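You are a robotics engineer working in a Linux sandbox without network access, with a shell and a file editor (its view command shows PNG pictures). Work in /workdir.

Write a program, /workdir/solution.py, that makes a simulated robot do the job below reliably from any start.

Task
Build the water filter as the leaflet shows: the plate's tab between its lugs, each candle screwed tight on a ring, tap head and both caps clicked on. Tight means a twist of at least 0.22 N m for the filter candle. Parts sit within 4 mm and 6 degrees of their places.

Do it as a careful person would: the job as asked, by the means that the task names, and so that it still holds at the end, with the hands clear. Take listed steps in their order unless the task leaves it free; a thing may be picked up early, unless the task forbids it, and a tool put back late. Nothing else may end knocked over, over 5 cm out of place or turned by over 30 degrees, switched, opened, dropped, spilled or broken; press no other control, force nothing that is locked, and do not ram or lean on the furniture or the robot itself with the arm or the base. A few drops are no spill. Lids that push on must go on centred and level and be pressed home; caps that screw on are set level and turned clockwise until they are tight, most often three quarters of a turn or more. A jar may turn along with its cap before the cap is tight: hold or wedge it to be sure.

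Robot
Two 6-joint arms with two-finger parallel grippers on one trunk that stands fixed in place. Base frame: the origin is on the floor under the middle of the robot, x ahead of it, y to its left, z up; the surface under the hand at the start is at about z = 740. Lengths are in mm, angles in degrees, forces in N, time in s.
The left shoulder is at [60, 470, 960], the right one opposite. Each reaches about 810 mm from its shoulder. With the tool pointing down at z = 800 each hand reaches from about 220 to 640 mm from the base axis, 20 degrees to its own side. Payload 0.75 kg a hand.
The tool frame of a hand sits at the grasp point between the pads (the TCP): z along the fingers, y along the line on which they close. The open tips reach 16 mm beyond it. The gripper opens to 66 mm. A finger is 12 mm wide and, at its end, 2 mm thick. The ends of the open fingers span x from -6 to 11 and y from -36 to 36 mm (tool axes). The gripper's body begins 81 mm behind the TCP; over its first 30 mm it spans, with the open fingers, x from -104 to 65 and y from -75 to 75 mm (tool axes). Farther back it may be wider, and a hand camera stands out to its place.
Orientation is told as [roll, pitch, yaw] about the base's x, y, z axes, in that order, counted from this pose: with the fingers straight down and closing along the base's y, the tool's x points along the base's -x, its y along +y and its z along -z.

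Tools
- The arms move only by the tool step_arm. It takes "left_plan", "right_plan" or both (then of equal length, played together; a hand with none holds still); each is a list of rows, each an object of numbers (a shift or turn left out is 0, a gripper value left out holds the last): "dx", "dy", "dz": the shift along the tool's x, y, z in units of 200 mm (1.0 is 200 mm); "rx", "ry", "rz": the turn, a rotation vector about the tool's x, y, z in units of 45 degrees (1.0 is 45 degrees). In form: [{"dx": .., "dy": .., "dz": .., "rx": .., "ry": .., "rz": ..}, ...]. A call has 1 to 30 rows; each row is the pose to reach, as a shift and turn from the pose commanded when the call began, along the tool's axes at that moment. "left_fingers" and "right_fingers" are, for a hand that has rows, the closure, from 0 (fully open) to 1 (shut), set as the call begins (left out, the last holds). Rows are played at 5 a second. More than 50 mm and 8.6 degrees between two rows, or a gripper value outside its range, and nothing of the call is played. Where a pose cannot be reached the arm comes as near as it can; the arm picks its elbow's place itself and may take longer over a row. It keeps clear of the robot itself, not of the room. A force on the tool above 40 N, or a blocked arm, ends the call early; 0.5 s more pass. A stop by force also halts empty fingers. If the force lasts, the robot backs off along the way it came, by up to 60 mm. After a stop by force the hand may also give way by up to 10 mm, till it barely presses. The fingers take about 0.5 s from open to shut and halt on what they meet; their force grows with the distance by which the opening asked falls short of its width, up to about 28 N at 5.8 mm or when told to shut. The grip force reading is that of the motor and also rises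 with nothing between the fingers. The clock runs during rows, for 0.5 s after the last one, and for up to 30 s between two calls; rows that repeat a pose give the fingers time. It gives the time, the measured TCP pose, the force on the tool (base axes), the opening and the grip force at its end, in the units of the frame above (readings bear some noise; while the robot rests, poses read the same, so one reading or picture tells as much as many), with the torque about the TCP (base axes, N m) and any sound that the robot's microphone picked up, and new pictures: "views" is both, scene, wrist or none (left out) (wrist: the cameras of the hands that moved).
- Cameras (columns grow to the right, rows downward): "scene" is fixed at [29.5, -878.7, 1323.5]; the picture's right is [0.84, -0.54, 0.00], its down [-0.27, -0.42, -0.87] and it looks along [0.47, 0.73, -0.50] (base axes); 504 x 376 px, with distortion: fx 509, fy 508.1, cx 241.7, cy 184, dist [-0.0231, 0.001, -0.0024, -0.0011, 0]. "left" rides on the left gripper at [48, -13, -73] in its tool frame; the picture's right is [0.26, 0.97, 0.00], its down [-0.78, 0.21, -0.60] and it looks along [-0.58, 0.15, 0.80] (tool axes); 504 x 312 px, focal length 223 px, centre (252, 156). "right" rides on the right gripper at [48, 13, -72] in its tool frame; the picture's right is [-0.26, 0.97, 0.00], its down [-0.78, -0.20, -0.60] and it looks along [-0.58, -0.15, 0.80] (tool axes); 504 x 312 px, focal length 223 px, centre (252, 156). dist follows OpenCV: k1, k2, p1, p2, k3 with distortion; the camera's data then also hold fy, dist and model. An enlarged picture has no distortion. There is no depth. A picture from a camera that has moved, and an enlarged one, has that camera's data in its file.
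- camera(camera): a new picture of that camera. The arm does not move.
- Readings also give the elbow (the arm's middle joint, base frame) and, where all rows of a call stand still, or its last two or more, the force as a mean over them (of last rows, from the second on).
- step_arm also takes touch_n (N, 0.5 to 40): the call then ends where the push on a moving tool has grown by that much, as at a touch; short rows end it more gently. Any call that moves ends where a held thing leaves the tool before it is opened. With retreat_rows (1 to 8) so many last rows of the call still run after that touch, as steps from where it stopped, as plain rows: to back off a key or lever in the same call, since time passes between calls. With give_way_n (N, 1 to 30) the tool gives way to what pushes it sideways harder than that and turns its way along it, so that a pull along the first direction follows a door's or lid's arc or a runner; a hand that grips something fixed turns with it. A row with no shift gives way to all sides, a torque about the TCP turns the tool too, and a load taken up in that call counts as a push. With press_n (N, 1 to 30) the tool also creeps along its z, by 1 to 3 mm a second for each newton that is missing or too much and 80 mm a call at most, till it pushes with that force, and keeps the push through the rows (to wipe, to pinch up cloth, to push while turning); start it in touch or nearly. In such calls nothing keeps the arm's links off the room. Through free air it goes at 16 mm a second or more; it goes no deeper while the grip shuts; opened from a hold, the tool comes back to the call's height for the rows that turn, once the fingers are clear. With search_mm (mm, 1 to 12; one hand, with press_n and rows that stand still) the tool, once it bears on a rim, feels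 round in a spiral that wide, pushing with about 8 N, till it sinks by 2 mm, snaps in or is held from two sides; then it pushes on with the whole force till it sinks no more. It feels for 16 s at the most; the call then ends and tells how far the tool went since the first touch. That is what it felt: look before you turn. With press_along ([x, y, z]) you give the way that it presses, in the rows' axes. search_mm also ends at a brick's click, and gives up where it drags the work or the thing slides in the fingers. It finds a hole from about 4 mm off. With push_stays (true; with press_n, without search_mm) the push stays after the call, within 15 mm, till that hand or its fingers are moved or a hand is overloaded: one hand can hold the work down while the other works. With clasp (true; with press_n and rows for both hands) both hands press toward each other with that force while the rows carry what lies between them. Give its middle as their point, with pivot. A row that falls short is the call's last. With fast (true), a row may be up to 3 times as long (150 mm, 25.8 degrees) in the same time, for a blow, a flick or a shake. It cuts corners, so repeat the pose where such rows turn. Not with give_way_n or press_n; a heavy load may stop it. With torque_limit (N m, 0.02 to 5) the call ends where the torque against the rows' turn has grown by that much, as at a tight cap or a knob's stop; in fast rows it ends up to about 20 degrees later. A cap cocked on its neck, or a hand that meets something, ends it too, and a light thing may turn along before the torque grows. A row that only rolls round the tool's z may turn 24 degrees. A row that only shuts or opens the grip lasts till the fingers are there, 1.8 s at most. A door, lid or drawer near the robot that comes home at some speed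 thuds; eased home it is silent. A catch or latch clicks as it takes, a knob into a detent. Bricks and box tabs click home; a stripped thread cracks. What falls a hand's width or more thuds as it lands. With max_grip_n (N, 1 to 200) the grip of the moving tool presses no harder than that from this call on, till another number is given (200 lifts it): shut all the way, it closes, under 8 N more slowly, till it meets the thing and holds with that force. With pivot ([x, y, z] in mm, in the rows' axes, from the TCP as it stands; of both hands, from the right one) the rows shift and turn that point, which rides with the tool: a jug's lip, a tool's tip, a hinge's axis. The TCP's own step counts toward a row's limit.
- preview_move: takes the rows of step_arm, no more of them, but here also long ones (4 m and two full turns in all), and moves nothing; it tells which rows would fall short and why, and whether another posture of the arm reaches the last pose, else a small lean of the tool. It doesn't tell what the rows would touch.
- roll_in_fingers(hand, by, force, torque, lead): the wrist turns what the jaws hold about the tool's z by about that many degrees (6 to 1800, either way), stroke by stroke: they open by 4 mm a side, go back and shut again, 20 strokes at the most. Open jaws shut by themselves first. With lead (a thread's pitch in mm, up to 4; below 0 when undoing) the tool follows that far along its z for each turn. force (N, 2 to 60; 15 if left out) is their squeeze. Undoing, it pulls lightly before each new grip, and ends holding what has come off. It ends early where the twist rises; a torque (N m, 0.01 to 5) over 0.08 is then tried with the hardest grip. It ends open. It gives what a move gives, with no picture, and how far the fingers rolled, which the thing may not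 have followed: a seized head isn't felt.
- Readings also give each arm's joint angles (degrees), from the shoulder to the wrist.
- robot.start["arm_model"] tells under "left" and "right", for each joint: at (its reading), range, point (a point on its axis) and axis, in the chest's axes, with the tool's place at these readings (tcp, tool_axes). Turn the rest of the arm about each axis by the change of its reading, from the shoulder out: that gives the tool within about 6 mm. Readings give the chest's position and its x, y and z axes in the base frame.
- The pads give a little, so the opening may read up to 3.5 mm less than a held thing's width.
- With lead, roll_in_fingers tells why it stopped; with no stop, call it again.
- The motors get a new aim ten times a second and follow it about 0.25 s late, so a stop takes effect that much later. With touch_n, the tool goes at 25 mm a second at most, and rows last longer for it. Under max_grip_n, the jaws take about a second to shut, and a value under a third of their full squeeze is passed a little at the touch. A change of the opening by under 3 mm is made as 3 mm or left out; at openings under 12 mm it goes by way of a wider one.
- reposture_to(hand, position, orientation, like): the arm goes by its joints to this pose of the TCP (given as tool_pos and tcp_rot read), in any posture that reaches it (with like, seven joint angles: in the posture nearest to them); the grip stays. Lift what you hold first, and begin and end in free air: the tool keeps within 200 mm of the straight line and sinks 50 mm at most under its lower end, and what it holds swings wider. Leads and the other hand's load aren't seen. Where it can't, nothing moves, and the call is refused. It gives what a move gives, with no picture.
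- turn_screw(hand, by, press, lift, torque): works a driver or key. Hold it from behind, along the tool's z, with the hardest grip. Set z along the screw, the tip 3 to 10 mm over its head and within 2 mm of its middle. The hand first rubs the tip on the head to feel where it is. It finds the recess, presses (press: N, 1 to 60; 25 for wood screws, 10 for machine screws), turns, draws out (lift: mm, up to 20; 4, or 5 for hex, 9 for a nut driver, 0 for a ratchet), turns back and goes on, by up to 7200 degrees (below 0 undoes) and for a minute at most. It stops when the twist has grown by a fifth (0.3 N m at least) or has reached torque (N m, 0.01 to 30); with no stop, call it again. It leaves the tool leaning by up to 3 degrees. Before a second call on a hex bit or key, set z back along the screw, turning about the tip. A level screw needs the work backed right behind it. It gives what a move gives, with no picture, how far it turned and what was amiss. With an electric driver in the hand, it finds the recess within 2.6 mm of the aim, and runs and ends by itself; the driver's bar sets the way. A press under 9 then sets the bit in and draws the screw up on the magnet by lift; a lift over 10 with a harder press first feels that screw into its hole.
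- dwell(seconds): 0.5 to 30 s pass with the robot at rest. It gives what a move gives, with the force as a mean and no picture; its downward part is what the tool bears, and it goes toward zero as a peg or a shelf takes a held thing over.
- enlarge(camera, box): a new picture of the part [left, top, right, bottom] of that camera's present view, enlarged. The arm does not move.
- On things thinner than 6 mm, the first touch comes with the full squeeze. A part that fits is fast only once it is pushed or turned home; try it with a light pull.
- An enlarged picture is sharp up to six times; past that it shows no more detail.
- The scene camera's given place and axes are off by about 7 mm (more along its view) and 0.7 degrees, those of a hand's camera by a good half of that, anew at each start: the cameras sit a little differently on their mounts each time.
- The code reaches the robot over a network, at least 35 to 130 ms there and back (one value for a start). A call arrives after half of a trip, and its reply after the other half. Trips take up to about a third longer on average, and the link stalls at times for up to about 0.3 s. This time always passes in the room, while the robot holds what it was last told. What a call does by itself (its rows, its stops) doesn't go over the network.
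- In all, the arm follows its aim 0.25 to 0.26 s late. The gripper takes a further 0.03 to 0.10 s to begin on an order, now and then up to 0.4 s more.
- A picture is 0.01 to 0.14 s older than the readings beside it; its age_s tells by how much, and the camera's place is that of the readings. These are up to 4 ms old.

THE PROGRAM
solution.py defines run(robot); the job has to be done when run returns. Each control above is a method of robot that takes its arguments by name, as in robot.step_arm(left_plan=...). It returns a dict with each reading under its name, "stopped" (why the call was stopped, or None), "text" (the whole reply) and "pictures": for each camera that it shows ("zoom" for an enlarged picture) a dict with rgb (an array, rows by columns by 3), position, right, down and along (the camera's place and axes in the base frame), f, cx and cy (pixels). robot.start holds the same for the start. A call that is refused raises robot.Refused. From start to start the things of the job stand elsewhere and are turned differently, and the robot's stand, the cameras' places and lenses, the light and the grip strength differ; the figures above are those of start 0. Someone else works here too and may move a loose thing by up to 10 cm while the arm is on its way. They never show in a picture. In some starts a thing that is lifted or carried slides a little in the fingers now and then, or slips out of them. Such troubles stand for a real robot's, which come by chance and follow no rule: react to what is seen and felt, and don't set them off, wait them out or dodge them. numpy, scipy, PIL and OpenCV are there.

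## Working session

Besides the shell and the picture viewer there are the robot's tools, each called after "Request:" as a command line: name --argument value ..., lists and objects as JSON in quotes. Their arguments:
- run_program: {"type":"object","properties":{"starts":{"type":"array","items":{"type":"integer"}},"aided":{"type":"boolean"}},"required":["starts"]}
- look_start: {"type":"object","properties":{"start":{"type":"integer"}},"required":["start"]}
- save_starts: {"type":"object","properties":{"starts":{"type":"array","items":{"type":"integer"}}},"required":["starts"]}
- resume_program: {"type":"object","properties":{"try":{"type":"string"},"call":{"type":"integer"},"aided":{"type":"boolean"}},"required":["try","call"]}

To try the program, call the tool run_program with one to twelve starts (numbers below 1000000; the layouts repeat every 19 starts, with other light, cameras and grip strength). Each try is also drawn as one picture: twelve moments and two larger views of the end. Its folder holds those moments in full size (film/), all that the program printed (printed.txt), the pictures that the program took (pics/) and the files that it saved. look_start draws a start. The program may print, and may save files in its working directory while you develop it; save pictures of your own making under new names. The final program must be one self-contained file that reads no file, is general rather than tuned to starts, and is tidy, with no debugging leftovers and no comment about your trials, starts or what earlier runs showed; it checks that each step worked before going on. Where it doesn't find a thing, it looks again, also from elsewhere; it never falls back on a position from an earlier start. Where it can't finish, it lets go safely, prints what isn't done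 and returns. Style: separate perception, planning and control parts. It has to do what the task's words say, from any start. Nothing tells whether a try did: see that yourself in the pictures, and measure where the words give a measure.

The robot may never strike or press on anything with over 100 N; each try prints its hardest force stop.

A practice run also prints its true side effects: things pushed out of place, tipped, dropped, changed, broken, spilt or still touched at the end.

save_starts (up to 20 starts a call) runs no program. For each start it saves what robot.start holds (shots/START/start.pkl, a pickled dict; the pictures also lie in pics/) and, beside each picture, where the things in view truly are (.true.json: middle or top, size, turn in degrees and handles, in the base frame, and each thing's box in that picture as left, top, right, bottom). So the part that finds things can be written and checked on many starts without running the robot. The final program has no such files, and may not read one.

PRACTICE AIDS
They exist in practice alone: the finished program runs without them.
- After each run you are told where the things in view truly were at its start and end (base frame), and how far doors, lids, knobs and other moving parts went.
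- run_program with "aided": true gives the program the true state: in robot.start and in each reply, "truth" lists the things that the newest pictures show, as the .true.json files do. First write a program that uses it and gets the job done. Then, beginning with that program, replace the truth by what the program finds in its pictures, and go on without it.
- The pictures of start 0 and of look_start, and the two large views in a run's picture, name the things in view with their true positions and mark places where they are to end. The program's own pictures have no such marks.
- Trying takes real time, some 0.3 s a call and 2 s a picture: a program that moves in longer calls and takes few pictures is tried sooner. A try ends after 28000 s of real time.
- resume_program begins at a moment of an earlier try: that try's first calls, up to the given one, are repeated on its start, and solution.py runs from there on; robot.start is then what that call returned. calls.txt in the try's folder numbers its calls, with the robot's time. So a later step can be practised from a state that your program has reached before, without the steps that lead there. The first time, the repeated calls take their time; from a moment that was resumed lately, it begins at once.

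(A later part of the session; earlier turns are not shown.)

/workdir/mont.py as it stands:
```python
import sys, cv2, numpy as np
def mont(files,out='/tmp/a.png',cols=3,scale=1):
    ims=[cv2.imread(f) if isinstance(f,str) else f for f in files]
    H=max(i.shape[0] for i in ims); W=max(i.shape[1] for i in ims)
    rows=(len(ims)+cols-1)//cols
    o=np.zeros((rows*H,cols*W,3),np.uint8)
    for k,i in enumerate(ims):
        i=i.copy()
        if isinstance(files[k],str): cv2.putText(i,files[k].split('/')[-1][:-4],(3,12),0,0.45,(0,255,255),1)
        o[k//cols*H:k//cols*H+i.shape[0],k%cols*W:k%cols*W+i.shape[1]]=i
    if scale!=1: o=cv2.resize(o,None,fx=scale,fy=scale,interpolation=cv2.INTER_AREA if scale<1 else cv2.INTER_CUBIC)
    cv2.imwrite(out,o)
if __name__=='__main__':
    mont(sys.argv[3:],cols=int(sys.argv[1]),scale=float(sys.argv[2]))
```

```bash
cd /workdir; cat src2/shapes.py
```

```text
from geom import *

# =============================================================================
# Perception: pictures, shapes and their edges
# =============================================================================

EDGE_CONTRAST = 12.0  # the step in grey levels that counts as half an edge
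CHANCE = 0.25  # the mean response along edges that are not there, in a busy picture
EDGE_WORTH = 0.2  # neighbouring edge points err together, so each counts for less than one


class View:
    """A picture without distortion, with its camera's pose and what hides parts of it."""

    def __init__(self, picture, camera_pose=None):
        self.f, self.cx, self.cy = float(picture["f"]), float(picture["cx"]), float(picture["cy"])
        rgb = np.asarray(picture["rgb"], np.uint8)
        if picture.get("dist") is not None:
            lens = np.array([[self.f, 0, self.cx - 0.5], [0, picture.get("fy", self.f), self.cy - 0.5], [0, 0, 1]])
            ideal = lens.copy()
            ideal[1, 1] = self.f
            rgb = cv2.undistort(rgb, lens, np.asarray(picture["dist"], float), None, ideal)
        if camera_pose is None:
            axes = np.c_[picture["right"], picture["down"], picture["along"]]
            camera_pose = pose(picture["position"], Rotation.from_matrix(axes).as_matrix())
        self.rgb, self.pose = rgb, camera_pose
        self.height, self.width = rgb.shape[:2]
        self.hidden = np.zeros(rgb.shape[:2], np.uint8)
        self.blockers = []
        self.smooth = cv2.GaussianBlur(rgb.astype(np.float32), (0, 0), 0.7)

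    @property
    def eye(self):
        return self.pose[:3, 3]

    def depth(self, points):
        return (np.asarray(points, float) - self.eye) @ self.pose[:3, 2]

    def project(self, points):
        local = (np.asarray(points, float) - self.eye) @ self.pose[:3, :3]
        return self.f * local[..., :2] / np.maximum(local[..., 2:], 1.0) + [self.cx, self.cy]

    def rays(self, pixels):
        flat = (np.asarray(pixels, float) - [self.cx, self.cy]) / self.f
        return np.concatenate([flat, np.ones_like(flat[..., :1])], -1) @ self.pose[:3, :3].T

    def on_level(self, pixels, z):
        rays = self.rays(pixels)
        return self.eye + rays * ((z - self.eye[2]) / np.minimum(rays[..., 2], -1e-3))[..., None]

    def within(self, pixels, border):
        u, v = pixels[..., 0], pixels[..., 1]
        return (u > border) & (u < self.width - border) & (v > border) & (v < self.height - border)

    def shows(self, pixels, border=3):
        rows, columns = np.clip(pixels[..., 1], 0, self.height - 1), np.clip(pixels[..., 0], 0, self.width - 1)
        return self.within(pixels, border) & (self.hidden[rows.astype(int), columns.astype(int)] == 0)

    def sees(self, points):
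        """Which points no other known thing stands in front of."""
        free = np.ones(len(points), bool)
        for shape, T in self.blockers:
            to_local = inverse(T)
            eye = apply(to_local, self.eye)
            rays = apply(to_local, points) - eye
            near = np.linalg.norm(np.cross(unit(rays), shape.centre - eye), axis=1) < shape.size
            if near.any() and not shape.clear:
                free[near] &= (1.0 - shape.cast(eye, rays[near])[0]) * np.linalg.norm(rays[near], axis=1) < 2.0
        return free

    def colours(self, pixels):
        grid = np.atleast_3d(pixels.reshape(len(pixels), -1, 2) - 0.5).astype(np.float32)
        found = cv2.remap(self.smooth, grid[..., 0], grid[..., 1], cv2.INTER_LINEAR, borderMode=cv2.BORDER_REPLICATE)
        return found.reshape(pixels.shape[:-1] + (3,))

    def box_round(self, points, margin):
        """The box of the view's own proportions that holds the points; None if that is about the whole view."""
        size = vec(self.width, self.height)
        pixels = np.clip(self.project(points), 0.0, size)
        border = margin * self.f / max(float(np.median(self.depth(points))), 30.0)
        low, high = pixels.min(0) - border, pixels.max(0) + border
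        share = max(((high - low) / size).max(), 1.0 / 6.0)
        if share > 0.9:
            return None
        corner = np.clip((low + high - size * share) / 2, 0.0, size * (1.0 - share))
        return np.r_[corner, corner + size * share]

    def hide_edges(self, shape, T, margin):
        """Masks the lines that a known thing draws in the view, lest they be taken for another's."""
        if self.depth(apply(T, shape.centre)) > 20.0:
            radius = margin * self.f / self.depth(apply(T, shape.centre))
            for pixel in Edges(shape, T, self, count=4.0 * shape.size / margin).in_picture(T)[0]:
                cv2.circle(self.hidden, tuple(pixel.astype(int).tolist()), int(radius + 1.5), 1, -1)

    def hide(self, points, margin=1.0):
        """Marks the convex hull of these points as hiding what lies behind it."""
        points = points[self.depth(points) > 3.0]
        if len(points) < 3:
            return
        hull = cv2.convexHull(np.clip(self.project(points), -2e4, 2e4).astype(np.int32))
        cv2.fillConvexPoly(self.hidden, hull, 1)
        thickness = int(2 * margin * self.f / np.median(self.depth(points)))
        cv2.polylines(self.hidden, [hull], True, 1, int(np.clip(thickness, 1, 100)))


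def creases(profile):
    """The corners of a profile that are sharp enough to show as a line."""
    corners = np.array(profile, float)
    slopes = [heading(step) for step in np.diff(corners, axis=0)]
    bends = [90.0] + [abs(wrap(b - a)) for a, b in zip(slopes, slopes[1:])] + [90.0]
    return [tuple(corner) for corner, bend in zip(corners, bends) if bend > 22.0 and corner[0] > 0]


class Shape:
    """A part's surface, made of upright bodies of revolution and boxes.

    A lathe is (colour, (x, y) of its axis, profile of (radius, z) corners);
    a box is (colour, lowest corner, highest corner).
    """

    def __init__(self, lathes=(), boxes=(), clear=False):
        self.lathes, self.boxes, self.clear = lathes, boxes, clear
        bands = [(x, y, *a, *b) for _, (x, y), profile in lathes for a, b in zip(profile, profile[1:])]
        self.bands = np.array(bands, float).reshape(-1, 6)
        self.rings = np.array(sorted({(x, y, *corner) for _, (x, y), profile in lathes for corner in creases(profile)}), float)
        self.face_colours = np.array([c for c, _, profile in lathes for _ in profile[1:]] + [b[0] for b in boxes] + [""])
        corners = np.array([(i, j, k) for i in (0, 1) for j in (0, 1) for k in (0, 1)])
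        pairs = [(a, b) for a in range(8) for b in range(a) if np.abs(corners[a] - corners[b]).sum() == 1]
        solids = [np.where(corners, high, low).astype(float) for _, low, high in boxes]
        self.lines = np.array([(s[a], s[b]) for s in solids for a, b in pairs], float).reshape(-1, 2, 3)
        self.hull = np.vstack([circle(r, z, 16) + [x, y, 0] for _, (x, y), profile in lathes for r, z in profile] + solids)
        self.centre = vec(0.0, 0.0, (self.hull[:, 2].min() + self.hull[:, 2].max()) / 2)
        self.size = float(np.linalg.norm(self.hull - self.centre, axis=1).max())
        self.skin = self._skin(max(8.0, self.size / 6))

    def _skin(self, spacing):
        points = [self.lines.reshape(-1, 3), self.lines.mean(1)]
        for x, y, r0, z0, r1, z1 in self.bands:
            for share in np.linspace(0.0, 1.0, int(np.hypot(r1 - r0, z1 - z0) / spacing) + 2):
                r, z = r0 + share * (r1 - r0), z0 + share * (z1 - z0)
                points.append(circle(r, z, int(2 * np.pi * r / spacing) + 1) + [x, y, 0])
        points = np.vstack(points)
        return points[np.unique(np.round(points / spacing * 1.5), axis=0, return_index=True)[1]]

    def distance(self, points):
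        """How far each point is from the surface."""
        x, y, r0, z0, r1, z1 = self.bands.T[:, None, :]
        r, z = np.hypot(points[:, :1] - x, points[:, 1:2] - y) - r0, points[:, 2:] - z0
        share = np.clip((r * (r1 - r0) + z * (z1 - z0)) / ((r1 - r0) ** 2 + (z1 - z0) ** 2), 0.0, 1.0)
        nearest = np.hypot(r - share * (r1 - r0), z - share * (z1 - z0)).min(1, initial=np.inf)
        for _, low, high in self.boxes:
            nearest = np.minimum(nearest, np.linalg.norm(points - np.clip(points, low, high), axis=1))
        return nearest

    def cast(self, origin, rays):
        """For each ray the share of its length at which it first meets a face, and that face's number."""
        x, y, r0, z0, r1, z1 = self.bands.T[:, None, :]
        dx, dy, dz = rays.T[:, :, None]
        ox, oy, oz = origin[0] - x, origin[1] - y, origin[2]
        flat = np.abs(z1 - z0) < 1e-6
        with np.errstate(all="ignore"):
            slope = (r1 - r0) / np.where(flat, 1.0, z1 - z0)
            reach = r0 + slope * (oz - z0)
            a = dx * dx + dy * dy - (slope * dz) ** 2
            b = ox * dx + oy * dy - reach * slope * dz
            root = np.sqrt(b * b - a * (ox * ox + oy * oy - reach * reach))
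            shares = np.full(a.shape, np.inf)
            for t in ((-b - root) / a, (-b + root) / a):
                z = oz + t * dz
                shares = np.where(((z - z0) * (z - z1) <= 0) & (t > 0) & (t < shares), t, shares)
            t = (z0 - oz) / dz
            r = np.hypot(ox + t * dx, oy + t * dy)
            shares = np.where(flat, np.where(((r - r0) * (r - r1) <= 0) & (t > 0), t, np.inf), shares)
            for _, low, high in self.boxes:
                t0, t1 = (low - origin) / rays, (high - origin) / rays
                near, far = np.minimum(t0, t1).max(1), np.maximum(t0, t1).min(1)
                shares = np.c_[shares, np.where((near <= far) & (near > 0), near, np.inf)]
        first = shares.min(1)
        return first, np.where(np.isfinite(first), shares.argmin(1), -1)

    def edges(self, eye, spacing):
        """Points and tangents of the creases and outlines that can be seen from the eye."""
        points, tangents = [], []

        def add_line(a, b):
            count = int(round(norm(b - a) / spacing))
            if count:
                points.append(a + (b - a) * ((np.arange(count) + 0.5) / count)[:, None])
                tangents.append(np.tile(unit(b - a), (count, 1)))

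        for x, y, r, z in self.rings:
            around = circle(1.0, 0.0, int(np.clip(2 * np.pi * r / spacing, 8, 160)))
            points.append(around * r + [x, y, z])
            tangents.append(np.c_[-around[:, 1], around[:, 0], around[:, 2]])
        for x, y, r0, z0, r1, z1 in self.bands:
            if abs(z1 - z0) > 1e-6:
                away = eye - [x, y, 0]
                cosine = (r0 + (r1 - r0) / (z1 - z0) * (eye[2] - z0)) / max(norm(away[:2]), 1e-6)
                for side in (-1, 1) if abs(cosine) < 1 else ():
                    out = bearing(heading(away) + side * np.degrees(np.arccos(cosine)))
                    add_line(out * (r0 + 0.02) + [x, y, z0], out * (r1 + 0.02) + [x, y, z1])
        for a, b in self.lines:
            add_line(a, b)
        points, tangents = np.vstack(points), np.vstack(tangents)
        if self.clear:
            return points, tangents
        rays = points - eye
        seen = (1.0 - self.cast(eye, rays)[0]) * np.linalg.norm(rays, axis=1) < 0.3
        return points[seen], tangents[seen]


def joined(placed):
    """One shape made of several, each given with its upright pose in the frame of the whole."""
    lathes = [(colour, apply(T, [*axis, 0.0])[:2], [(r, z + T[2, 3]) for r, z in profile])
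              for shape, T in placed for colour, axis, profile in shape.lathes if not shape.clear]
    return Shape(lathes, [(colour, low + place_of(T), high + place_of(T)) for shape, T in placed for colour, low, high in shape.boxes])


class Edges:
    """The edge points of a shape that one view shows, in the shape's own frame."""

    def __init__(self, shape, T, view, count=None):
        self.view, count = view, count or (150 if shape.clear else 60)
        eye = apply(inverse(T), view.eye)
        pixel = max(view.depth(apply(T, shape.centre)), 20.0) / view.f
        spacing = max(min(shape.size, 200 * pixel) * 2 * np.pi / count, 2.0 * pixel)
        self.points, self.tangents = shape.edges(eye, spacing)
        self.total = len(self.points)
        pixels, normals = self.in_picture(T)
        keep = view.shows(pixels + 2 * normals) & view.shows(pixels - 2 * normals) & (view.depth(apply(T, self.points)) > 10)
        keep &= view.sees(apply(T, self.points))
        self.points, self.tangents = self.points[keep], self.tangents[keep]

    def in_picture(self, T):
        pixels = self.view.project(apply(T, self.points))
        along = unit(self.view.project(apply(T, self.points + 0.05 * self.tangents)) - pixels)
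        return pixels, np.c_[-along[:, 1], along[:, 0]]

    def responses(self, T, reach):
        """How much of an edge the picture has at each step along each point's normal."""
        pixels, normals = self.in_picture(T)
        steps = np.arange(-reach - 2, reach + 3, dtype=float)
        along = np.c_[normals[:, 1], -normals[:, 0]][:, None]
        spots = pixels[:, None] + steps[None, :, None] * normals[:, None]
        left, middle, right = (self.view.colours(spots + k * along) for k in (-1.0, 0.0, 1.0))
        across = np.linalg.norm((left + middle + right)[:, 2:] - (left + middle + right)[:, :-2], axis=2) / 3
        lengthwise = np.linalg.norm(right - left, axis=2)[:, 1:-1]
        before, here, after = across[:, :-2], across[:, 1:-1], across[:, 2:]
        peak = (here >= before) & (here > after) & self.view.shows(spots[:, 2:-2], 1)
        offsets = steps[2:-2] + np.where(peak, 0.5 * (after - before) / np.maximum(2 * here - before - after, 1e-3), 0)
        aligned = here ** 2 / (here ** 2 + (3.0 * lengthwise[:, 1:-1]) ** 2 + 1e-6)
        return pixels, normals, offsets, peak * aligned * here ** 2 / (here ** 2 + EDGE_CONTRAST ** 2)


class Fit:
    """A fitted pose, the mean response along its edges, and how many and what share of them are in view.

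    For the calibration it also holds what the picture alone tells: the pose of the shape's
    middle in the camera's frame, and the information matrix of that pose along the base axes.
    """

    def __init__(self, T, score, count, share, seen, information):
        self.pose, self.score, self.count, self.share, self.seen, self.information = T, score, count, share, seen, information

    @property
    def gain(self):
        """How much more of the picture's edges the fit explains than chance would."""
        return (self.score - CHANCE) * self.count


def edge_equations(edges, T, pivot, sigma):
    """Normal equations for a shift (mm) and a turn about the pivot (degrees), and the summed response."""
    view = edges.view
    if len(edges.points) < 3:
        return np.zeros((6, 6)), np.zeros(6), 0.0
    pixels, normals, offsets, strength = edges.responses(T, int(np.ceil(2.5 * sigma)))
    weights = strength * np.exp(-0.5 * (offsets / sigma) ** 2)
    total = weights.sum(1)
    miss = (weights * offsets).sum(1) / (total + 1e-6)
    trust = total / (total + 0.25) / (sigma ** 2 + (weights * offsets ** 2).sum(1) / (total + 1e-6) - miss ** 2)
    world = apply(T, edges.points)
    flat = (pixels - [view.cx, view.cy]) / view.f
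    pull = np.c_[normals, -(normals * flat).sum(1)] @ view.pose[:3, :3].T * (view.f / view.depth(world))[:, None]
    jacobian = np.c_[pull, np.radians(np.cross(world - pivot, pull))]
    weighted = jacobian.T * trust * EDGE_WORTH
    return weighted @ jacobian, weighted @ miss, float(weights.max(1).sum())


def fit_shape(shape, start, view, spread, reach=6.0, prior=None, pivot=None):
    """Moves a shape from the start pose till its edges lie on those in the view.

    spread tells how far the pose may be from the prior (the start, if left out), as three shifts of
    the pivot and three turns about it along the base axes, or as a whole information matrix.
    """
    prior = start if prior is None else prior
    pivot = shape.centre if pivot is None else pivot
    stiffness = np.diag(1.0 / np.asarray(spread, float) ** 2) if np.ndim(spread) == 1 else spread
    T, sigma = start, reach / 2.0
    while True:
        edges = Edges(shape, T, view)
        for _ in range(3):
            about = apply(T, pivot)
            information, pull, _ = edge_equations(edges, T, about, max(sigma, 0.8))
            drift = np.r_[about - apply(prior, pivot), rot_log(T[:3, :3] @ prior[:3, :3].T)]
            T = nudged(T, np.linalg.solve(information + stiffness, pull - stiffness @ drift), about)
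        if sigma <= 0.8:
            break
        sigma *= 0.62
    middle = T @ pose(shape.centre)
    information, pull, response = edge_equations(edges, T, place_of(middle), 0.9)
    information += np.diag(1.0 / vec(50, 50, 50, 10, 10, 10) ** 2)
    seen = inverse(view.pose) @ nudged(middle, np.linalg.solve(information, pull), place_of(middle))
    count = len(edges.points)
    return Fit(T, response / max(count, 12), count, count / max(edges.total, 1), seen, information)


def slide_search(shape, T, view, reach, keep=3):
    """Poses, best first, at which the shape's edges match when it is slid across the view by up to reach (mm)."""
    edges = Edges(shape, T, view)
    centre = apply(T, shape.centre)
    if len(edges.points) < 6:
        return [T]
    per_mm = view.f / max(view.depth(centre), 20.0)
    scale = min(1.0, 28.0 / (shape.size * per_mm), 45.0 / (reach * per_mm))
    span = int(np.ceil(reach * per_mm * scale))
    maps = direction_maps(view, scale)
    maps = np.pad(maps, ((0, 0), (span, span), (span, span)), constant_values=CHANCE)
    pixels, normals = edges.in_picture(T)
    bins = np.round(np.arctan2(normals[:, 1], normals[:, 0]) / np.pi * len(maps)).astype(int) % len(maps)
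    votes = np.zeros((2 * span + 1, 2 * span + 1), np.float32)
    for k, (u, v) in zip(bins, (pixels * scale).astype(int)):
        votes += maps[k, v:v + 2 * span + 1, u:u + 2 * span + 1]
    rows, columns = np.nonzero(votes >= cv2.dilate(votes, np.ones((5, 5))))
    best = np.argsort(-votes[rows, columns])[:keep]
    spot = view.project(centre)
    found = []
    for shift in (np.c_[columns, rows][best] - span) / scale:
        found.append(turned(T, rot_between(view.rays(spot), view.rays(spot + shift)), view.eye))
    return found


def direction_maps(view, scale, bins=12):
    """Edge responses of a shrunken view, one map for each direction of the edge's normal."""
    size = (int(np.ceil(view.width * scale)), int(np.ceil(view.height * scale)))
    small = cv2.GaussianBlur(cv2.resize(view.rgb, size, interpolation=cv2.INTER_AREA).astype(np.float32), (0, 0), 0.6)
    gx, gy = cv2.Sobel(small, cv2.CV_32F, 1, 0) / 4, cv2.Sobel(small, cv2.CV_32F, 0, 1) / 4
    xx, xy, yy = (gx * gx).sum(2), (gx * gy).sum(2), (gy * gy).sum(2)
    power = xx + yy + 1e-6
    strength = power / (power + (1.6 * EDGE_CONTRAST) ** 2)
    hidden = cv2.resize(view.hidden, size, interpolation=cv2.INTER_NEAREST) > 0
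    maps = []
    for a in np.arange(bins) * np.pi / bins:
        c, s = np.float32(np.cos(a)), np.float32(np.sin(a))
        aligned = (c * c * xx + 2 * c * s * xy + s * s * yy) / power
        maps.append(np.where(hidden, np.float32(CHANCE), cv2.GaussianBlur(strength * aligned ** 4, (0, 0), 0.6)))
    return np.array(maps)
```

```bash
cd /workdir; cat src2/devlog.py src2/harness.py ed.py lg.sh; cat src2/calib.py; ls runs/046_start38 | head -30
```

```text
"""Development only: logging patches and the checkpoint runner."""
from job import *
from dev import *
import watch, work, harness, glob, contextlib, traceback, os
N=[0]; PICS=[True]
KIND={id(v):k for k,v in SHAPES.items()}
_best=watch.best_fit
def logged(shape,guesses,view,slack,spread,pivot=None,reach=0.0):
    t=time.process_time(); f=_best(shape,guesses,view,slack,spread,pivot,reach); N[0]+=1; kind=KIND.get(id(shape),'whole')
    if PICS[0]: cv2.imwrite(f'm{N[0]:03d}{kind[:4].strip()}.jpg',draw(view,[(shape,f.pose)]))
    print(f'  m{N[0]} {"hand " if pivot is not None else ""}{kind} {f.score:.2f}/{f.share:.2f} d',difference(f.pose,guesses[0]),'%.1fs'%(time.process_time()-t))
    return f
watch.best_fit=logged
_glide=Arm.glide
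def glide(self,T,step=25.,**o):
    h=self.tool[2,3]; _glide(self,T,step,**o); d=difference(self.tool,T)
    if abs(T[2,3]-h)<9 and ('push' in o or self.force[2]>9): print('    g z %.1f miss'%self.tool[2,3],d,'F',self.force,('push %.0f'%norm(o['push'])) if 'push' in o else '')
Arm.glide=glide
_roll=Arm.roll
def roll(self,a,*r,**o):
    r=_roll(self,a,*r,**o); print('     roll %.0f -> %.1f M %.2f z %.1f'%(a,self.joints[5],self.moment[2],self.tool[2,3]),self.force,r or ''); return r
Arm.roll=roll
def trace(cls,name,fmt=None,after=None):
    old=getattr(cls,name)
    def new(*a,**k):
        t=time.process_time()
        if fmt: print(' >',name,fmt(*a,**k))
        r=old(*a,**k)
        if after: print(' <',name,after(r,*a,**k),'%.0fs'%(time.process_time()-t))
        return r
    setattr(cls,name,new)
import job as J
trace(Job,'identify',None,lambda r,s,p,g:(p.kind,r,len(g),show(g[0]),show(p.pose)))
trace(Job,'review',lambda s,p:(p.kind,show(p.pose)))
trace(Job,'take_hold',lambda s,a,p,g:(a.side,p.kind,g.family,show(p.pose),'call',a.robot.n),lambda r,s,a,p,g:('open',a.opening))
trace(Job,'set_down',lambda s,a,g:(a.side,show(g.pose)))
trace(Job,'lower',None,lambda r,*a,**k:'%.1f'%r)
trace(Job,'press',None,lambda r,s,a,x:(r,a.sounds))
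trace(Arm,'feel_empty_grip',None,lambda r,a:a.empty_opening)
import find
trace(watch,'tab_score',None,lambda r,*a:'%.2f'%r)
trace(Job,'put_away',lambda s,a:a.side); trace(Job,'let_down',lambda s,a:a.side)
trace(J,'next_transfer',None,lambda r,room,arms,b,p,g:r and (r.arm.side,'%.1f'%r.cost,r.grasp.family,r.goal is g))
trace(Lane,'next_drag',None,lambda r,*a:(r[0].side,r[1].family,len(r[2]),show(r[2][-1])))
_heave=Job.heave
def heave(s,arm,poses):
    _heave(s,arm,poses); want=poses[-1]@inverse(arm.grasp.pose); tr=''
    if 'truth' in arm.robot.start:
        tr=[t for t in arm.robot.camera(camera=arm.side)['truth'] if t['name']=='filter tank']
        tr=tr and (difference(true_pose(tr[0]),arm.tool@inverse(arm.grasp.pose))[[0,1,2,5]],tr[0]['tilt'])
    print('    heave miss',difference(arm.tool,poses[-1]),'F',arm.force,'el %.0f open %.1f'%(arm.joints[2],arm.opening),'true slip',tr)
Job.heave=heave
trace(J,'sits_well',None,lambda r,room,p,seat,fast:('SEATED',p.kind,r,fast,show(inverse(room.seat_pose(seat))@p.pose)))
_hook=Job.hook_in
def hook(s,arm,seat,home):
    def tr(tag):
        T=arm.robot.camera(camera=arm.side).get('truth',[]); b=[t for t in T if t['name']=='filter barrel']; c=[t['centre'] for t in T if t['name']=='filter candle']
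        if b and len(c)==3:
            near=unit((place_of(arm.tool)-place_of(arm.tool@arm.in_hand))*[1,1,0]); d=np.array(b[0]['centre'])-np.mean(c,0)
            e=apply(arm.tool@arm.in_hand,SHAPES['barrel'].centre)-place_of(s.room.seat_pose(seat))
            print('    hook',tag,'true near %.1f side %.1f z %.1f tilt'%(d@near,d@np.cross(UP,near),d[2]-11),b[0]['tilt'],'believed %.1f %.1f %.1f'%(e@near,e@np.cross(UP,near),e[2]-68),arm.force)
    tr('before'); _hook(s,arm,seat,home); tr('after')
Job.hook_in=hook
_free=Job.free_hands
def free(s):
    harness.dump(s,'fail_%d.pkl'%s.right.robot.n); _free(s)
Job.free_hands=free
_sweep=Job.sweep
def sweep(s,*a,**k):
    v=_sweep(s,*a,**k)
    if s.room.board is None: pickle.dump(([dict(rgb=x.rgb,f=x.f,cx=x.cx,cy=x.cy,pose=x.pose,hidden=x.hidden) for x in v],s.room.the('tank').pose,s.right.robot.start.get('truth')),open('views.pkl','wb'))
    return v
Job.sweep=sweep
def compare(job,truth):
    for t in truth:
        k=NAMES.get(t['name'])
        if k is None: continue
        if k=='board':
            if job.room.board is not None: print('   board',show(job.room.board),show(true_pose(t)))
            continue
        c=np.array(t['centre']); mid=lambda p:apply(p.pose,p.shape.hull)
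        p=min(job.room.of_kind(k),key=lambda p:norm(p.centre-c)); box=(mid(p).min(0)+mid(p).max(0))/2
        d=(place_of(p.pose)-place_of(true_pose(t))) if t['tilt']<1 else box-c
        print('   %-9s'%k,'LOST' if p.lost else '',d,'lean %.1f true %.1f'%(p.lean,t['tilt']),'yaw err %.1f'%wrap(yaw_of(p.pose)-t['yaw']+90) if k in KEYED else '')
def runner(robot,resume=None,last=99):
    robot=harness.Counting(robot); first=0
    with open('log.txt','w',buffering=1) as f, contextlib.redirect_stdout(f):
        try:
            if resume:
                start=os.getcwd().split('_')[-1]
                ck=glob.glob('/workdir/runs/%s_%s/ck%02d_*.pkl'%(resume[0],start,resume[1]))[0]; job=harness.load(ck,robot); first=resume[1]; robot.n=int(ck[:-4].split('_')[-1])
            else: job=Job(robot)
            steps=job.steps()
            for k in range(first,len(steps)+1):
                harness.dump(job,f'ck{k:02d}_{robot.n}.pkl'); print('== step',k,steps[k][0] if k<len(steps) else '','call',robot.n,'t',time.process_time()//1)
                if k==3 and 'truth' in robot.start and not resume: compare(job,robot.start['truth'])
                if k>=last: break
                if k==len(steps) or not job.persist(*steps[k]): job.withdraw(); print('END',k); break
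        except Exception: traceback.print_exc(file=f)
    print(''.join(l for l in open('log.txt') if l.startswith(('While','END')) or 'Error' in l)[:600])
"""Development only: counts calls, keeps checkpoints, resumes."""
import pickle, os, io
class Counting:
    def __init__(s,robot,n=0): s._r=robot; s.start=robot.start; s.Refused=robot.Refused; s.n=n
    def __getattr__(s,k):
        f=getattr(s._r,k)
        def g(*a,**kw):
            s.n+=1; r=f(*a,**kw)
            if k not in ('camera','enlarge'):
                with open('replies.txt','a') as o: o.write(f"#{s.n} {k} { {a:(len(b) if a.endswith('plan') else b) for a,b in kw.items()} }\n"+r['text']+'\n')
            return r
        return g
def dump(job,path):
    import parts, shapes
    names={id(v):k for k,v in parts.SHAPES.items()}
    class P(pickle.Pickler):
        def persistent_id(s,o): return 'robot' if isinstance(o,Counting) else names.get(id(o))
    with open(path,'wb') as f: P(f).dump(job)
def load(path,robot):
    import parts
    class U(pickle.Unpickler):
        def persistent_load(s,k): return robot if k=='robot' else parts.SHAPES[k]
    return U(open(path,'rb')).load()

def spy(Arm):
    old=Arm.play
    def play(self,commands,**o):
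        before=self.joints.copy(); known=self.aim_known
        r=old(self,commands,**o)
        with open('moves.pkl','ab') as f: pickle.dump(dict(n=self.robot.n,side=self.side,before=before,cmd=commands[-1],prev=commands[-2] if len(commands)>1 else None,q=self.joints,F=self.force,M=self.moment,held=self.held and self.held.kind,stopped=r,known=known),f)
        return r
    Arm.play=play
def sub(f,a,b):
    f='/workdir/src2/'+f; s=open(f).read(); assert s.count(a)==1,(f,a,s.count(a)); open(f,'w').write(s.replace(a,b))
def stub(resume=None,last=99):
    open('/workdir/solution.py','w').write(f"import sys; sys.path[:0]=['/workdir/src2','/workdir']\nimport devlog\ndef run(robot): devlog.runner(robot,{resume!r},{last})\n")
#!/bin/bash
# lg.sh RUN from to [full]
awk "/== step $2 /,/== step $3 /" /workdir/runs/$1/log.txt | if [ -z "$4" ]; then grep -v '^  m[0-9]\|^     roll\|^    g z\|tab_score'; else cat; fi | sed "s/['\"]//g" | cut -c1-${W:-140}
from fing import *

# =============================================================================
# Perception: calibrating the arms while measuring the parts
# =============================================================================

# An arm's errors: six joint offsets, the shift and the tilt of its base, the shift and the turn of its camera.
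ERROR_SPREAD = vec(1, 1, 1, 1.5, 2.5, 3.5, 6, 4, 3, 0.6, 0.6, 2.5, 2.5, 5.5, 0.3, 0.3, 0.3)
SHAPE_ERROR = vec(0.45, 0.45, 0.45, 0.15, 0.15, 0.15)
FINGER_ERROR = vec(0.4, 0.4, 0.4, 0.8, 0.8, 0.8)


def weight_of(fit, error):
    return np.linalg.inv(np.linalg.inv(fit.information) + np.diag(error ** 2))


class Stay:
    """A shape's stay at one place: the pose expected there, its sightings and the pose that fits them all."""

    def __init__(self, shape, T, spread):
        self.middle = pose(shape.centre)
        self.pose = self.expected = T
        self.spread, self.sightings = np.array(spread, float), []


class Calibration:
    """One least-squares problem for the errors of both arms and the poses of all that they have seen."""

    def __init__(self, arms):
        self.arms, self.stays = list(arms), []
        self.solve()

    def add(self, arm, stay, fit):
        if stay not in self.stays:
            self.stays.append(stay)
        stay.sightings.append((arm, arm.joints, arm.linkage.jacobian(arm.joints), fit.seen, weight_of(fit, SHAPE_ERROR)))
        self.solve()

    def forget(self, arm):
        for stay in self.stays:
            stay.sightings = [sighting for sighting in stay.sightings if sighting[0] is not arm]
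        self.solve()

    def _terms(self):
        """Each term of the problem: its unknowns, its Jacobian, its weight and its miss."""
        count = len(ERROR_SPREAD)
        own = {arm: k * count + np.arange(count) for k, arm in enumerate(self.arms)}
        for arm in self.arms:
            yield own[arm], np.eye(count), np.diag(ERROR_SPREAD ** -2.0), arm.errors
            if arm.finger_fit is not None:
                seen = arm.mount @ arm.finger_fit.seen
                jacobian = carried(place_of(seen) - place_of(arm.mount)) @ along(arm.mount)
                yield own[arm][-6:], jacobian, weight_of(arm.finger_fit, FINGER_ERROR), difference(seen, pose())
        for k, stay in enumerate(self.stays):
            unknowns = len(self.arms) * count + 6 * k + np.arange(6)
            middle = stay.pose @ stay.middle
            yield unknowns, np.eye(6), np.diag(stay.spread ** -2.0), difference(middle, stay.expected @ stay.middle)
            for arm, joints, by_joints, in_camera, weight in stay.sightings:
                tool = arm.linkage.forward(joints)
                seen = tool @ arm.mount @ in_camera
                levers = place_of(seen) - [place_of(tool), arm.linkage.shoulder, place_of(tool @ arm.mount)]
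                jacobian = np.hstack([carried(levers[0]) @ by_joints, carried(levers[1])[:, :5],
                                      carried(levers[2]) @ along(tool @ arm.mount), -np.eye(6)])
                miss = difference(seen, middle)
                yield np.r_[own[arm], unknowns], jacobian, weight / np.sqrt(1.0 + miss @ weight @ miss / 12.0), miss

    def solve(self, rounds=3):
        first = len(self.arms) * len(ERROR_SPREAD)
        for _ in range(rounds):
            information, pull = np.zeros((first + 6 * len(self.stays),) * 2), np.zeros(first + 6 * len(self.stays))
            for unknowns, jacobian, weight, miss in self._terms():
                information[np.ix_(unknowns, unknowns)] += jacobian.T @ weight @ jacobian
                pull[unknowns] -= jacobian.T @ weight @ miss
            step = np.linalg.solve(information, pull)
            for arm, change in zip(self.arms, step[:first].reshape(len(self.arms), -1)):
                arm.correct(arm.errors + change)
            for stay, change in zip(self.stays, step[first:].reshape(-1, 6)):
                stay.pose = nudged(stay.pose, change, place_of(stay.pose @ stay.middle))
calls.txt
ck00_0.pkl
ck01_24.pkl
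ck02_39.pkl
ck03_156.pkl
ck04_395.pkl
ck05_436.pkl
fail_444.pkl
fail_465.pkl
fail_486.pkl
fail_507.pkl
fail_528.pkl
fail_549.pkl
fail_570.pkl
fail_591.pkl
film
film.png
log.txt
m001tank.jpg
m002tank.jpg
m003tank.jpg
m004tank.jpg
m005tank.jpg
m006tank.jpg
m007tank.jpg
m008tank.jpg
m009tank.jpg
m010tank.jpg
m011tank.jpg
m012tank.jpg
```

```bash
cd /workdir; ./lg.sh 046_start38 5 6 1 | head -50; ls runs/046_start38/m14[5-9]* runs/046_start38/m15[0-2]*
```

```text
== step 5 fitting the plate call 436 t 132.0
 > review (plate, [522.8 109.9 751.8 lean 0.1 yaw -178.3])
  m147 plate 0.69/0.90 d [ 0.2 -0.3 -0.2 -0.   0.1 -0. ] 0.5s
 < tab_score 0.16 0s
 < tab_score 0.17 0s
 < tab_score 0.08 0s
  m148 plate 0.63/0.89 d [-0.3  0.1 -0.1  0.   0.   0. ] 0.2s
 < next_transfer (left, 11.2, (top, 27.0, 30), False) 16s
 > take_hold (left, plate, (top, 27.0, 30), [523.0 109.7 751.8 lean 0.0 yaw -178.3], call, 440)
  m149 plate 0.66/0.69 d [ 0.5  0.  -0.2  0.1 -0.2 -0.1] 0.4s
 < tab_score 0.00 0s
 < tab_score 0.21 0s
 < tab_score 0.03 0s
  m150 plate 0.65/0.67 d [ 0.4 -0.   0.2 -0.  -0.1 -0. ] 0.1s
 < tab_score 0.00 0s
 < tab_score 0.39 0s
 < tab_score 0.08 0s
While fitting the plate: the plate is not where it was.
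  m151 plate 0.66/0.95 d [ 4.3 -3.7 -0.   0.2  0.  -2.2] 0.1s
  m152 plate 0.68/0.96 d [ 4.3 -3.7 -0.1  0.2  0.1 -2.1] 0.1s
  m153 plate 0.67/0.97 d [ 4.3 -3.7  0.   0.2 -0.  -2.1] 0.1s
 < tab_score 0.02 0s
 < tab_score 0.12 0s
 < tab_score 0.13 0s
 < tab_score 0.13 0s
  m154 plate 0.68/0.97 d [ 3.6 -3.8  0.4  0.1  0.2 -2.1] 0.1s
  m155 plate 0.69/0.97 d [ 3.7 -3.8  0.3  0.2  0.1 -2.2] 0.1s
  m156 plate 0.66/0.96 d [ 3.5 -3.8  0.4  0.2  0.2 -2.2] 0.1s
 < tab_score 0.15 0s
 < tab_score 0.62 0s
 < tab_score 0.09 0s
 < tab_score 0.62 0s
  m157 plate 0.69/0.96 d [ 0.2  0.1 -0.5 -0.2 -0.1 -0.2] 0.1s
 < tab_score 0.39 0s
 < tab_score 0.14 0s
 < tab_score 0.08 0s
 < identify (plate, True, 1, [519.0 113.7 752.0 lean 0.0 yaw 64.0], [522.8 109.9 752.0 lean 0.0 yaw -178.4]) 2s
 > review (plate, [522.8 109.9 752.0 lean 0.0 yaw -178.4])
  m158 plate 0.69/0.92 d [-0.  -0.2 -0.2 -0.   0.1  0. ] 0.6s
 < tab_score 0.19 0s
 < tab_score 0.17 0s
 < tab_score 0.09 0s
  m159 plate 0.63/0.90 d [-0.2  0.1 -0.1 -0.   0.  -0. ] 0.1s
 < next_transfer (left, 11.2, (top, 27.0, 30), False) 15s
 > take_hold (left, plate, (top, 27.0, 30), [522.9 109.7 751.9 lean 0.0 yaw -178.3], call, 461)
  m160 plate 0.67/0.71 d [ 0.6 -0.1 -0.   0.  -0.2 -0.1] 0.5s
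 < tab_score 0.00 0s
 < tab_score 0.21 0s
 < tab_score 0.03 0s
  m161 plate 0.66/0.66 d [ 0.2  0.2  0.1  0.  -0.1 -0. ] 0.1s
runs/046_start38/m145tap.jpg
runs/046_start38/m146tank.jpg
runs/046_start38/m147plat.jpg
runs/046_start38/m148plat.jpg
runs/046_start38/m149plat.jpg
runs/046_start38/m150plat.jpg
runs/046_start38/m151plat.jpg
runs/046_start38/m152plat.jpg
```

```bash
cd /workdir; python3 mont.py 2 1.3 runs/046_start38/m147plat.jpg runs/046_start38/m150plat.jpg runs/046_start38/m155plat.jpg runs/046_start38/m157plat.jpg
```

```text
(no output)
```

View /tmp/a.png

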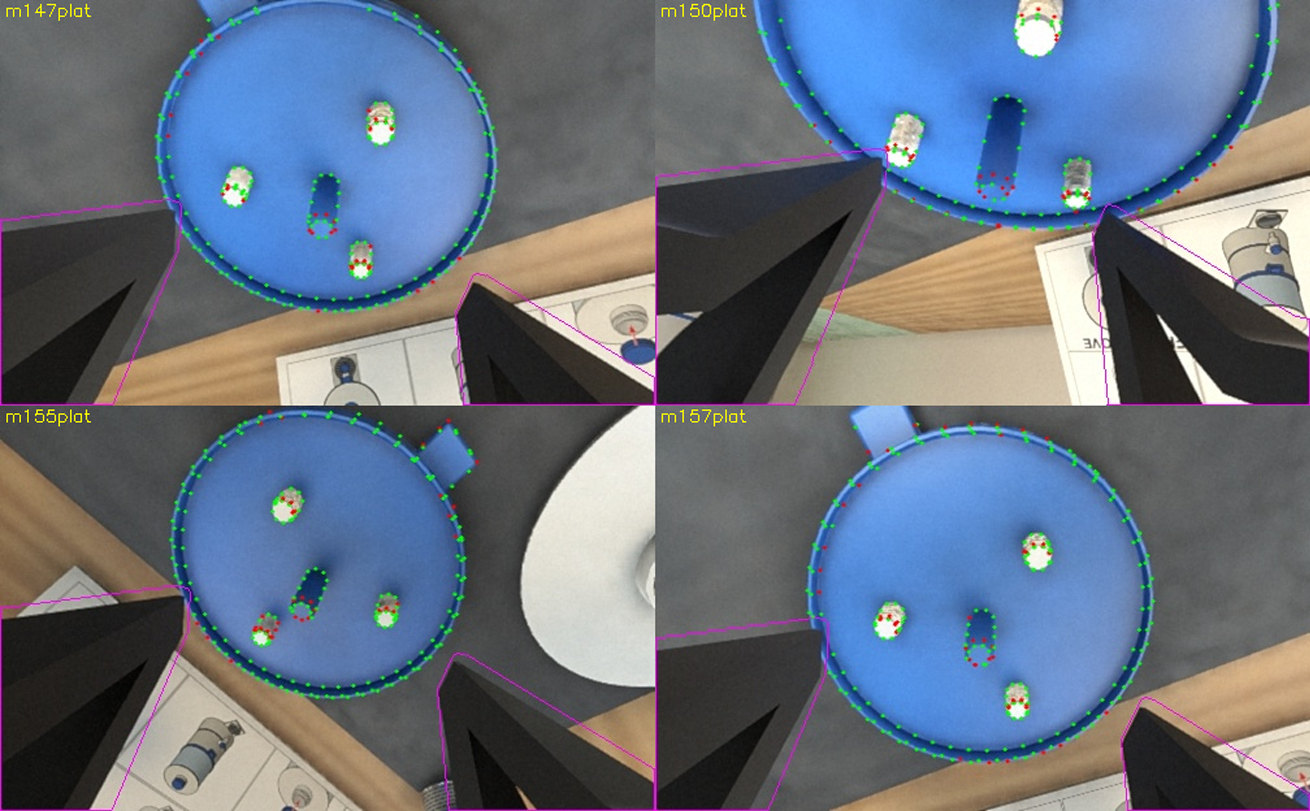

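```bash
cd /workdir; grep -n -B1 -A6 "left the tool" runs/046_start20/replies.txt | cut -c1-220 | head -60; ./lg.sh 046_start20 7 10 | head -40
```

```text
1816-chest axes: [[1.0, 0.0, 0.0], [0.0, 1.0, 0.0], [0.0, 0.0, 1.0]]
1817:stopped in row 8 (right hand): the held thing left the tool; the commanded pose is now the measured one
1818-#151 step_arm {'right_plan': 2, 'right_fingers': 0.00303030303030305, 'max_grip_n': 200}
1819-time: 389.4
1820-left_tool_pos: [291.0, 419.4, 1139.8]
1821-left_tcp_rot: [-3.5, 1.1, 0.7]
1822-left_contact_force: [-1.0, 1.5, -1.6]
1823-left_mean force: [-0.97, 1.49, -1.08]
--
5754-chest axes: [[1.0, 0.0, 0.0], [0.0, 1.0, 0.0], [0.0, 0.0, 1.0]]
5755:stopped in row 8 (left hand): the held thing left the tool; the commanded pose is now the measured one
5756-#427 step_arm {'left_plan': 2, 'left_fingers': 0.4545454545454546, 'max_grip_n': 200}
5757-time: 853.5
5758-left_tool_pos: [564.0, 169.6, 843.9]
5759-left_tcp_rot: [-3.8, -19.7, -39.6]
5760-left_contact_force: [-7.9, 3.5, -1.3]
5761-left_mean force: [-8.52, 3.99, -1.26]
--
8053-chest axes: [[1.0, 0.0, 0.0], [0.0, 1.0, 0.0], [0.0, 0.0, 1.0]]
8054:stopped in row 24 (right hand): the held thing left the tool; the commanded pose is now the measured one
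8055-#571 step_arm {'right_plan': 2, 'right_fingers': 0.21212121212121215, 'max_grip_n': 200}
8056-time: 1086.6
8057-left_tool_pos: [289.3, 421.3, 1140.5]
8058-left_tcp_rot: [-3.6, 1.1, 0.4]
8059-left_contact_force: [-0.2, -0.8, 0.1]
8060-left_mean force: [-0.03, -0.06, 0.15]
== step 7 fitting the ring call 555 t 173.0
 > review (ring, [439.0 -292.0 759.1 lean 0.0 yaw -0.4])
 < next_transfer (right, 14.1, (top, 0.3, -10), True) 2s
 > take_hold (right, ring, (top, 0.3, -10), [439.5 -291.9 759.1 lean 0.0 yaw -0.4], call, 558)
 < take_hold (open, 32.0) 0s
While fitting the ring: the right arm stopped: stopped in row 24 (right hand): the held thing left the tool; the commanded pose is now the m
 < identify (ring, False, 1, [436.0 -225.1 752.0 lean 0.0 yaw 0.0], [439.2 -291.9 758.9 lean 0.0 yaw -0.4]) 1s
 < identify (ring, False, 1, [433.5 -155.1 752.0 lean 0.0 yaw 0.0], [439.2 -291.9 758.9 lean 0.0 yaw -0.4]) 1s
 < identify (ring, False, 1, [443.5 -295.1 752.0 lean 0.0 yaw 0.0], [439.2 -291.9 758.9 lean 0.0 yaw -0.4]) 1s
 < identify (ring, False, 1, [434.4 -225.6 752.0 lean 0.0 yaw 0.0], [439.2 -291.9 758.9 lean 0.0 yaw -0.4]) 1s
 < identify (ring, False, 1, [434.4 -155.6 752.0 lean 0.0 yaw 0.0], [439.2 -291.9 758.9 lean 0.0 yaw -0.4]) 1s
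 < identify (ring, False, 1, [676.9 41.9 740.0 lean 0.0 yaw 0.0], [439.2 -291.9 758.9 lean 0.0 yaw -0.4]) 1s
While fitting the ring: the ring is not to be found.
 < identify (ring, False, 1, [431.0 -155.1 752.0 lean 0.0 yaw 0.0], [439.2 -291.9 758.9 lean 0.0 yaw -0.4]) 1s
 < identify (ring, False, 1, [433.5 -225.1 752.0 lean 0.0 yaw 0.0], [439.2 -291.9 758.9 lean 0.0 yaw -0.4]) 1s
 < identify (ring, False, 1, [443.5 -295.1 752.0 lean 0.0 yaw 0.0], [439.2 -291.9 758.9 lean 0.0 yaw -0.4]) 1s
 < identify (ring, False, 1, [434.4 -225.6 752.0 lean 0.0 yaw 0.0], [439.2 -291.9 758.9 lean 0.0 yaw -0.4]) 1s
 < identify (ring, False, 1, [679.4 -53.1 740.0 lean 0.0 yaw 0.0], [439.2 -291.9 758.9 lean 0.0 yaw -0.4]) 1s
 < identify (ring, False, 1, [434.4 -155.6 752.0 lean 0.0 yaw 0.0], [439.2 -291.9 758.9 lean 0.0 yaw -0.4]) 1s
While fitting the ring: the ring is not to be found.
 < identify (ring, False, 1, [431.0 -155.1 752.0 lean 0.0 yaw 0.0], [439.2 -291.9 758.9 lean 0.0 yaw -0.4]) 1s
 < identify (ring, False, 1, [438.5 -225.1 752.0 lean 0.0 yaw 0.0], [439.2 -291.9 758.9 lean 0.0 yaw -0.4]) 1s
 < identify (ring, False, 1, [443.5 -295.1 752.0 lean 0.0 yaw 0.0], [439.2 -291.9 758.9 lean 0.0 yaw -0.4]) 1s
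 < identify (ring, False, 1, [434.4 -225.6 752.0 lean 0.0 yaw 0.0], [439.2 -291.9 758.9 lean 0.0 yaw -0.4]) 1s
 < identify (ring, False, 1, [434.4 -155.6 752.0 lean 0.0 yaw 0.0], [439.2 -291.9 758.9 lean 0.0 yaw -0.4]) 1s
 < identify (ring, False, 1, [674.4 154.4 740.0 lean 0.0 yaw 0.0], [439.2 -291.9 758.9 lean 0.0 yaw -0.4]) 1s
While fitting the ring: the ring is not to be found.
 < identify (ring, False, 1, [436.0 -225.1 752.0 lean 0.0 yaw 0.0], [439.2 -291.9 758.9 lean 0.0 yaw -0.4]) 1s
 < identify (ring, False, 1, [433.5 -155.1 752.0 lean 0.0 yaw 0.0], [439.2 -291.9 758.9 lean 0.0 yaw -0.4]) 1s
 < identify (ring, False, 1, [443.5 -295.1 752.0 lean 0.0 yaw 0.0], [439.2 -291.9 758.9 lean 0.0 yaw -0.4]) 1s
 < identify (ring, False, 1, [434.4 -225.6 752.0 lean 0.0 yaw 0.0], [439.2 -291.9 758.9 lean 0.0 yaw -0.4]) 1s
 < identify (ring, False, 1, [679.4 -48.1 740.0 lean 0.0 yaw 0.0], [439.2 -291.9 758.9 lean 0.0 yaw -0.4]) 1s
 < identify (ring, False, 1, [431.9 -155.6 752.0 lean 0.0 yaw 0.0], [439.2 -291.9 758.9 lean 0.0 yaw -0.4]) 1s
While fitting the ring: the ring is not to be found.
 < identify (ring, False, 1, [436.0 -225.1 752.0 lean 0.0 yaw 0.0], [439.2 -291.9 758.9 lean 0.0 yaw -0.4]) 1s
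 < identify (ring, False, 1, [431.0 -155.1 752.0 lean 0.0 yaw 0.0], [439.2 -291.9 758.9 lean 0.0 yaw -0.4]) 1s
 < identify (ring, False, 1, [443.5 -295.1 752.0 lean 0.0 yaw 0.0], [439.2 -291.9 758.9 lean 0.0 yaw -0.4]) 1s
 < identify (ring, False, 1, [431.9 -225.6 752.0 lean 0.0 yaw 0.0], [439.2 -291.9 758.9 lean 0.0 yaw -0.4]) 1s
 < identify (ring, False, 1, [434.4 -155.6 752.0 lean 0.0 yaw 0.0], [439.2 -291.9 758.9 lean 0.0 yaw -0.4]) 1s
 < identify (ring, False, 1, [676.9 121.9 740.0 lean 0.0 yaw 0.0], [439.2 -291.9 758.9 lean 0.0 yaw -0.4]) 1s
```

```bash
cd /workdir; cat src2/geom.py | grep -n "^def \|^class \|^[A-Z]" ; cat src2/dev.py; ls runs/046_start20/*.pkl runs/046_start25/*.pkl | xargs -n1 basename | tr '\n' ' '
```

```text
15:UP = np.array([0.0, 0.0, 1.0])
16:FINGERS_DOWN = np.diag([-1.0, 1.0, -1.0])
19:class Setback(Exception):
23:def vec(*values):
27:def unit(v):
32:def norm(v):
36:def wrap(angle):
40:def ramp(values, zero, one):
44:def heading(v):
48:def bearing(angle):
52:def rot(rotation_vector):
56:def rot_x(angle):
60:def rot_y(angle):
64:def rot_z(angle):
68:def rot_log(R):
75:def angle_between(a, b):
79:def rot_between(a, b):
84:def pose(position=(0.0, 0.0, 0.0), R=None):
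92:def inverse(T):
96:def apply(T, points):
100:def place_of(T):
104:def axis_of(T):
108:def yaw_of(T):
112:def shifted(T, shift):
116:def turned(T, R, about):
121:def nudged(T, step, about):
126:def slid(T, like):
132:def carried(lever):
139:def along(T):
144:def stiffness_along(T, spread):
149:def difference(A, B):
154:def between(A, B, step, turn):
161:def tool_axes(azimuth, tilt=0.0):
166:def circle(radius, z=0.0, count=24):
import sys; sys.path[:0]=['/workdir','/workdir/src2']
import pickle, time, json
from parts import *
from mont import mont
np.set_printoptions(precision=1,suppress=True,linewidth=200)
NAMES={'filter tank':'tank','candle plate':'plate','sealing ring':'ring','filter barrel':'barrel','filter lid':'lid','strainer cup':'strainer','filter candle':'candle','dust cap':'dust cap','tap head':'tap head','vent cap':'vent cap','black work board':'board'}
HEIGHT={'tank':193,'plate':57,'ring':5,'barrel':135,'lid':29,'strainer':42,'candle':103,'dust cap':16,'tap head':28,'vent cap':18,'board':28}
def true_pose(t):
    n=NAMES[t['name']]; R=rot_z(t['yaw']-90); c=np.array(t['centre'])
    if n=='board': return pose([c[0],c[1],752],rot_z(t['yaw']+90))
    off={'tank':38.5,'plate':9}.get(n,0)
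    p=c-R[:,0]*off; p[2]=t['foot_top_z'][0]
    return pose(p,R)
def draw(view,items,scale=1):
    im=cv2.resize(view.rgb[...,::-1].copy(),None,fx=scale,fy=scale,interpolation=cv2.INTER_CUBIC if scale>=1 else cv2.INTER_AREA)
    h=cv2.resize(view.hidden,None,fx=scale,fy=scale,interpolation=cv2.INTER_NEAREST)
    cv2.drawContours(im,cv2.findContours(h,cv2.RETR_LIST,cv2.CHAIN_APPROX_NONE)[0],-1,(255,0,255),1)
    for shape,T in items:
        e=Edges(shape,T,view)
        if len(e.points)<3: continue
        px,n,off,st=e.responses(T,3); w=(st*np.exp(-.5*(off/.9)**2)).max(1)
        for p,ww in zip(px*scale,w):
            cv2.circle(im,(int((p[0]-.5)*16),int((p[1]-.5)*16)),14,(0,255,0) if ww>.4 else (0,0,255),-1,cv2.LINE_AA,4)
    return im
def show(T): return f"[{T[0,3]:.1f} {T[1,3]:.1f} {T[2,3]:.1f} lean {angle_between(T[:3,2],UP):.1f} yaw {yaw_of(T):.1f}]"
ck00_0.pkl ck01_24.pkl ck02_40.pkl ck03_137.pkl ck04_370.pkl ck05_412.pkl ck06_516.pkl ck07_555.pkl fail_1078.pkl fail_1179.pkl fail_1280.pkl fail_150.pkl fail_426.pkl fail_570.pkl fail_675.pkl fail_775.pkl fail_876.pkl fail_977.pkl views.pkl ck00_0.pkl ck01_24.pkl ck02_42.pkl ck03_139.pkl ck04_322.pkl ck05_397.pkl ck06_464.pkl ck07_499.pkl fail_1037.pkl fail_1139.pkl fail_1242.pkl fail_1344.pkl fail_1445.pkl fail_1446.pkl fail_719.pkl fail_835.pkl fail_936.pkl views.pkl 
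```

```bash
cd /workdir; sed -n 7950,8054p runs/046_start20/replies.txt | grep "^#\|^time\|right_tool_pos\|right_grip_w\|stopped\|heard" | cut -c1-150; sed -n 1780,1817p runs/046_start20/replies.txt | grep "^#\|^time\|right_tool_pos\|right_grip_w\|stopped\|heard" | cut -c1-150;  sed -n 5715,5755p runs/046_start20/replies.txt | grep "^#\|^time\|left_tool_pos\|left_grip_w\|stopped\|heard" | cut -c1-150; sed -n 15,170p src2/geom.py | grep -A3 "def slid\|def tool_axes\|def circle\|def nudged"
```

```text
right_tool_pos: [436.5, -294.7, 777.8]
right_grip_width: 51.7
#566 step_arm {'right_plan': 2}
time: 1073.7
right_tool_pos: [434.9, -295.8, 779.7]
right_grip_width: 51.7
#567 step_arm {'right_plan': 2, 'right_fingers': 1.0, 'max_grip_n': 6.0}
time: 1076.1
right_tool_pos: [435.4, -297.0, 779.8]
right_grip_width: 32.0
#568 step_arm {'right_plan': 8}
time: 1078.3
right_tool_pos: [436.4, -294.7, 826.9]
right_grip_width: 31.3
#570 step_arm {'right_plan': 25}
time: 1085.1
right_tool_pos: [354.0, -650.4, 1008.7]
right_grip_width: 11.5
stopped in row 24 (right hand): the held thing left the tool; the commanded pose is now the measured one
right_tool_pos: [416.8, -408.4, 778.9]
right_grip_width: 46.3
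#150 step_arm {'right_plan': 8}
time: 387.9
right_tool_pos: [415.3, -407.3, 821.2]
right_grip_width: 0.0
stopped in row 8 (right hand): the held thing left the tool; the commanded pose is now the measured one
left_grip_width: 13.1
#426 step_arm {'left_plan': 8}
time: 852.3
left_tool_pos: [564.4, 169.6, 843.8]
left_grip_width: 0.0
stopped in row 8 (left hand): the held thing left the tool; the commanded pose is now the measured one
def nudged(T, step, about):
    """Pose T after a shift and a turn about a point, both along the base axes."""
    return shifted(turned(T, rot(step[3:]), about), step[:3])

--
def slid(T, like):
    """Pose T after the level shift and the turn about the vertical that bring it nearest to another."""
    R = like[:3, :3] @ T[:3, :3].T
    return pose([*like[:2, 3], T[2, 3]], rot_z(heading([R[0, 0] + R[1, 1], R[1, 0] - R[0, 1]])) @ T[:3, :3])
--
def tool_axes(azimuth, tilt=0.0):
    """Fingers that lean from straight down towards the azimuth and close level."""
    return rot_z(azimuth) @ rot_y(-tilt) @ FINGERS_DOWN

--
def circle(radius, z=0.0, count=24):
    a = np.arange(count) * 2.0 * np.pi / count
    return np.c_[radius * np.cos(a), radius * np.sin(a), np.full(count, z)]
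```

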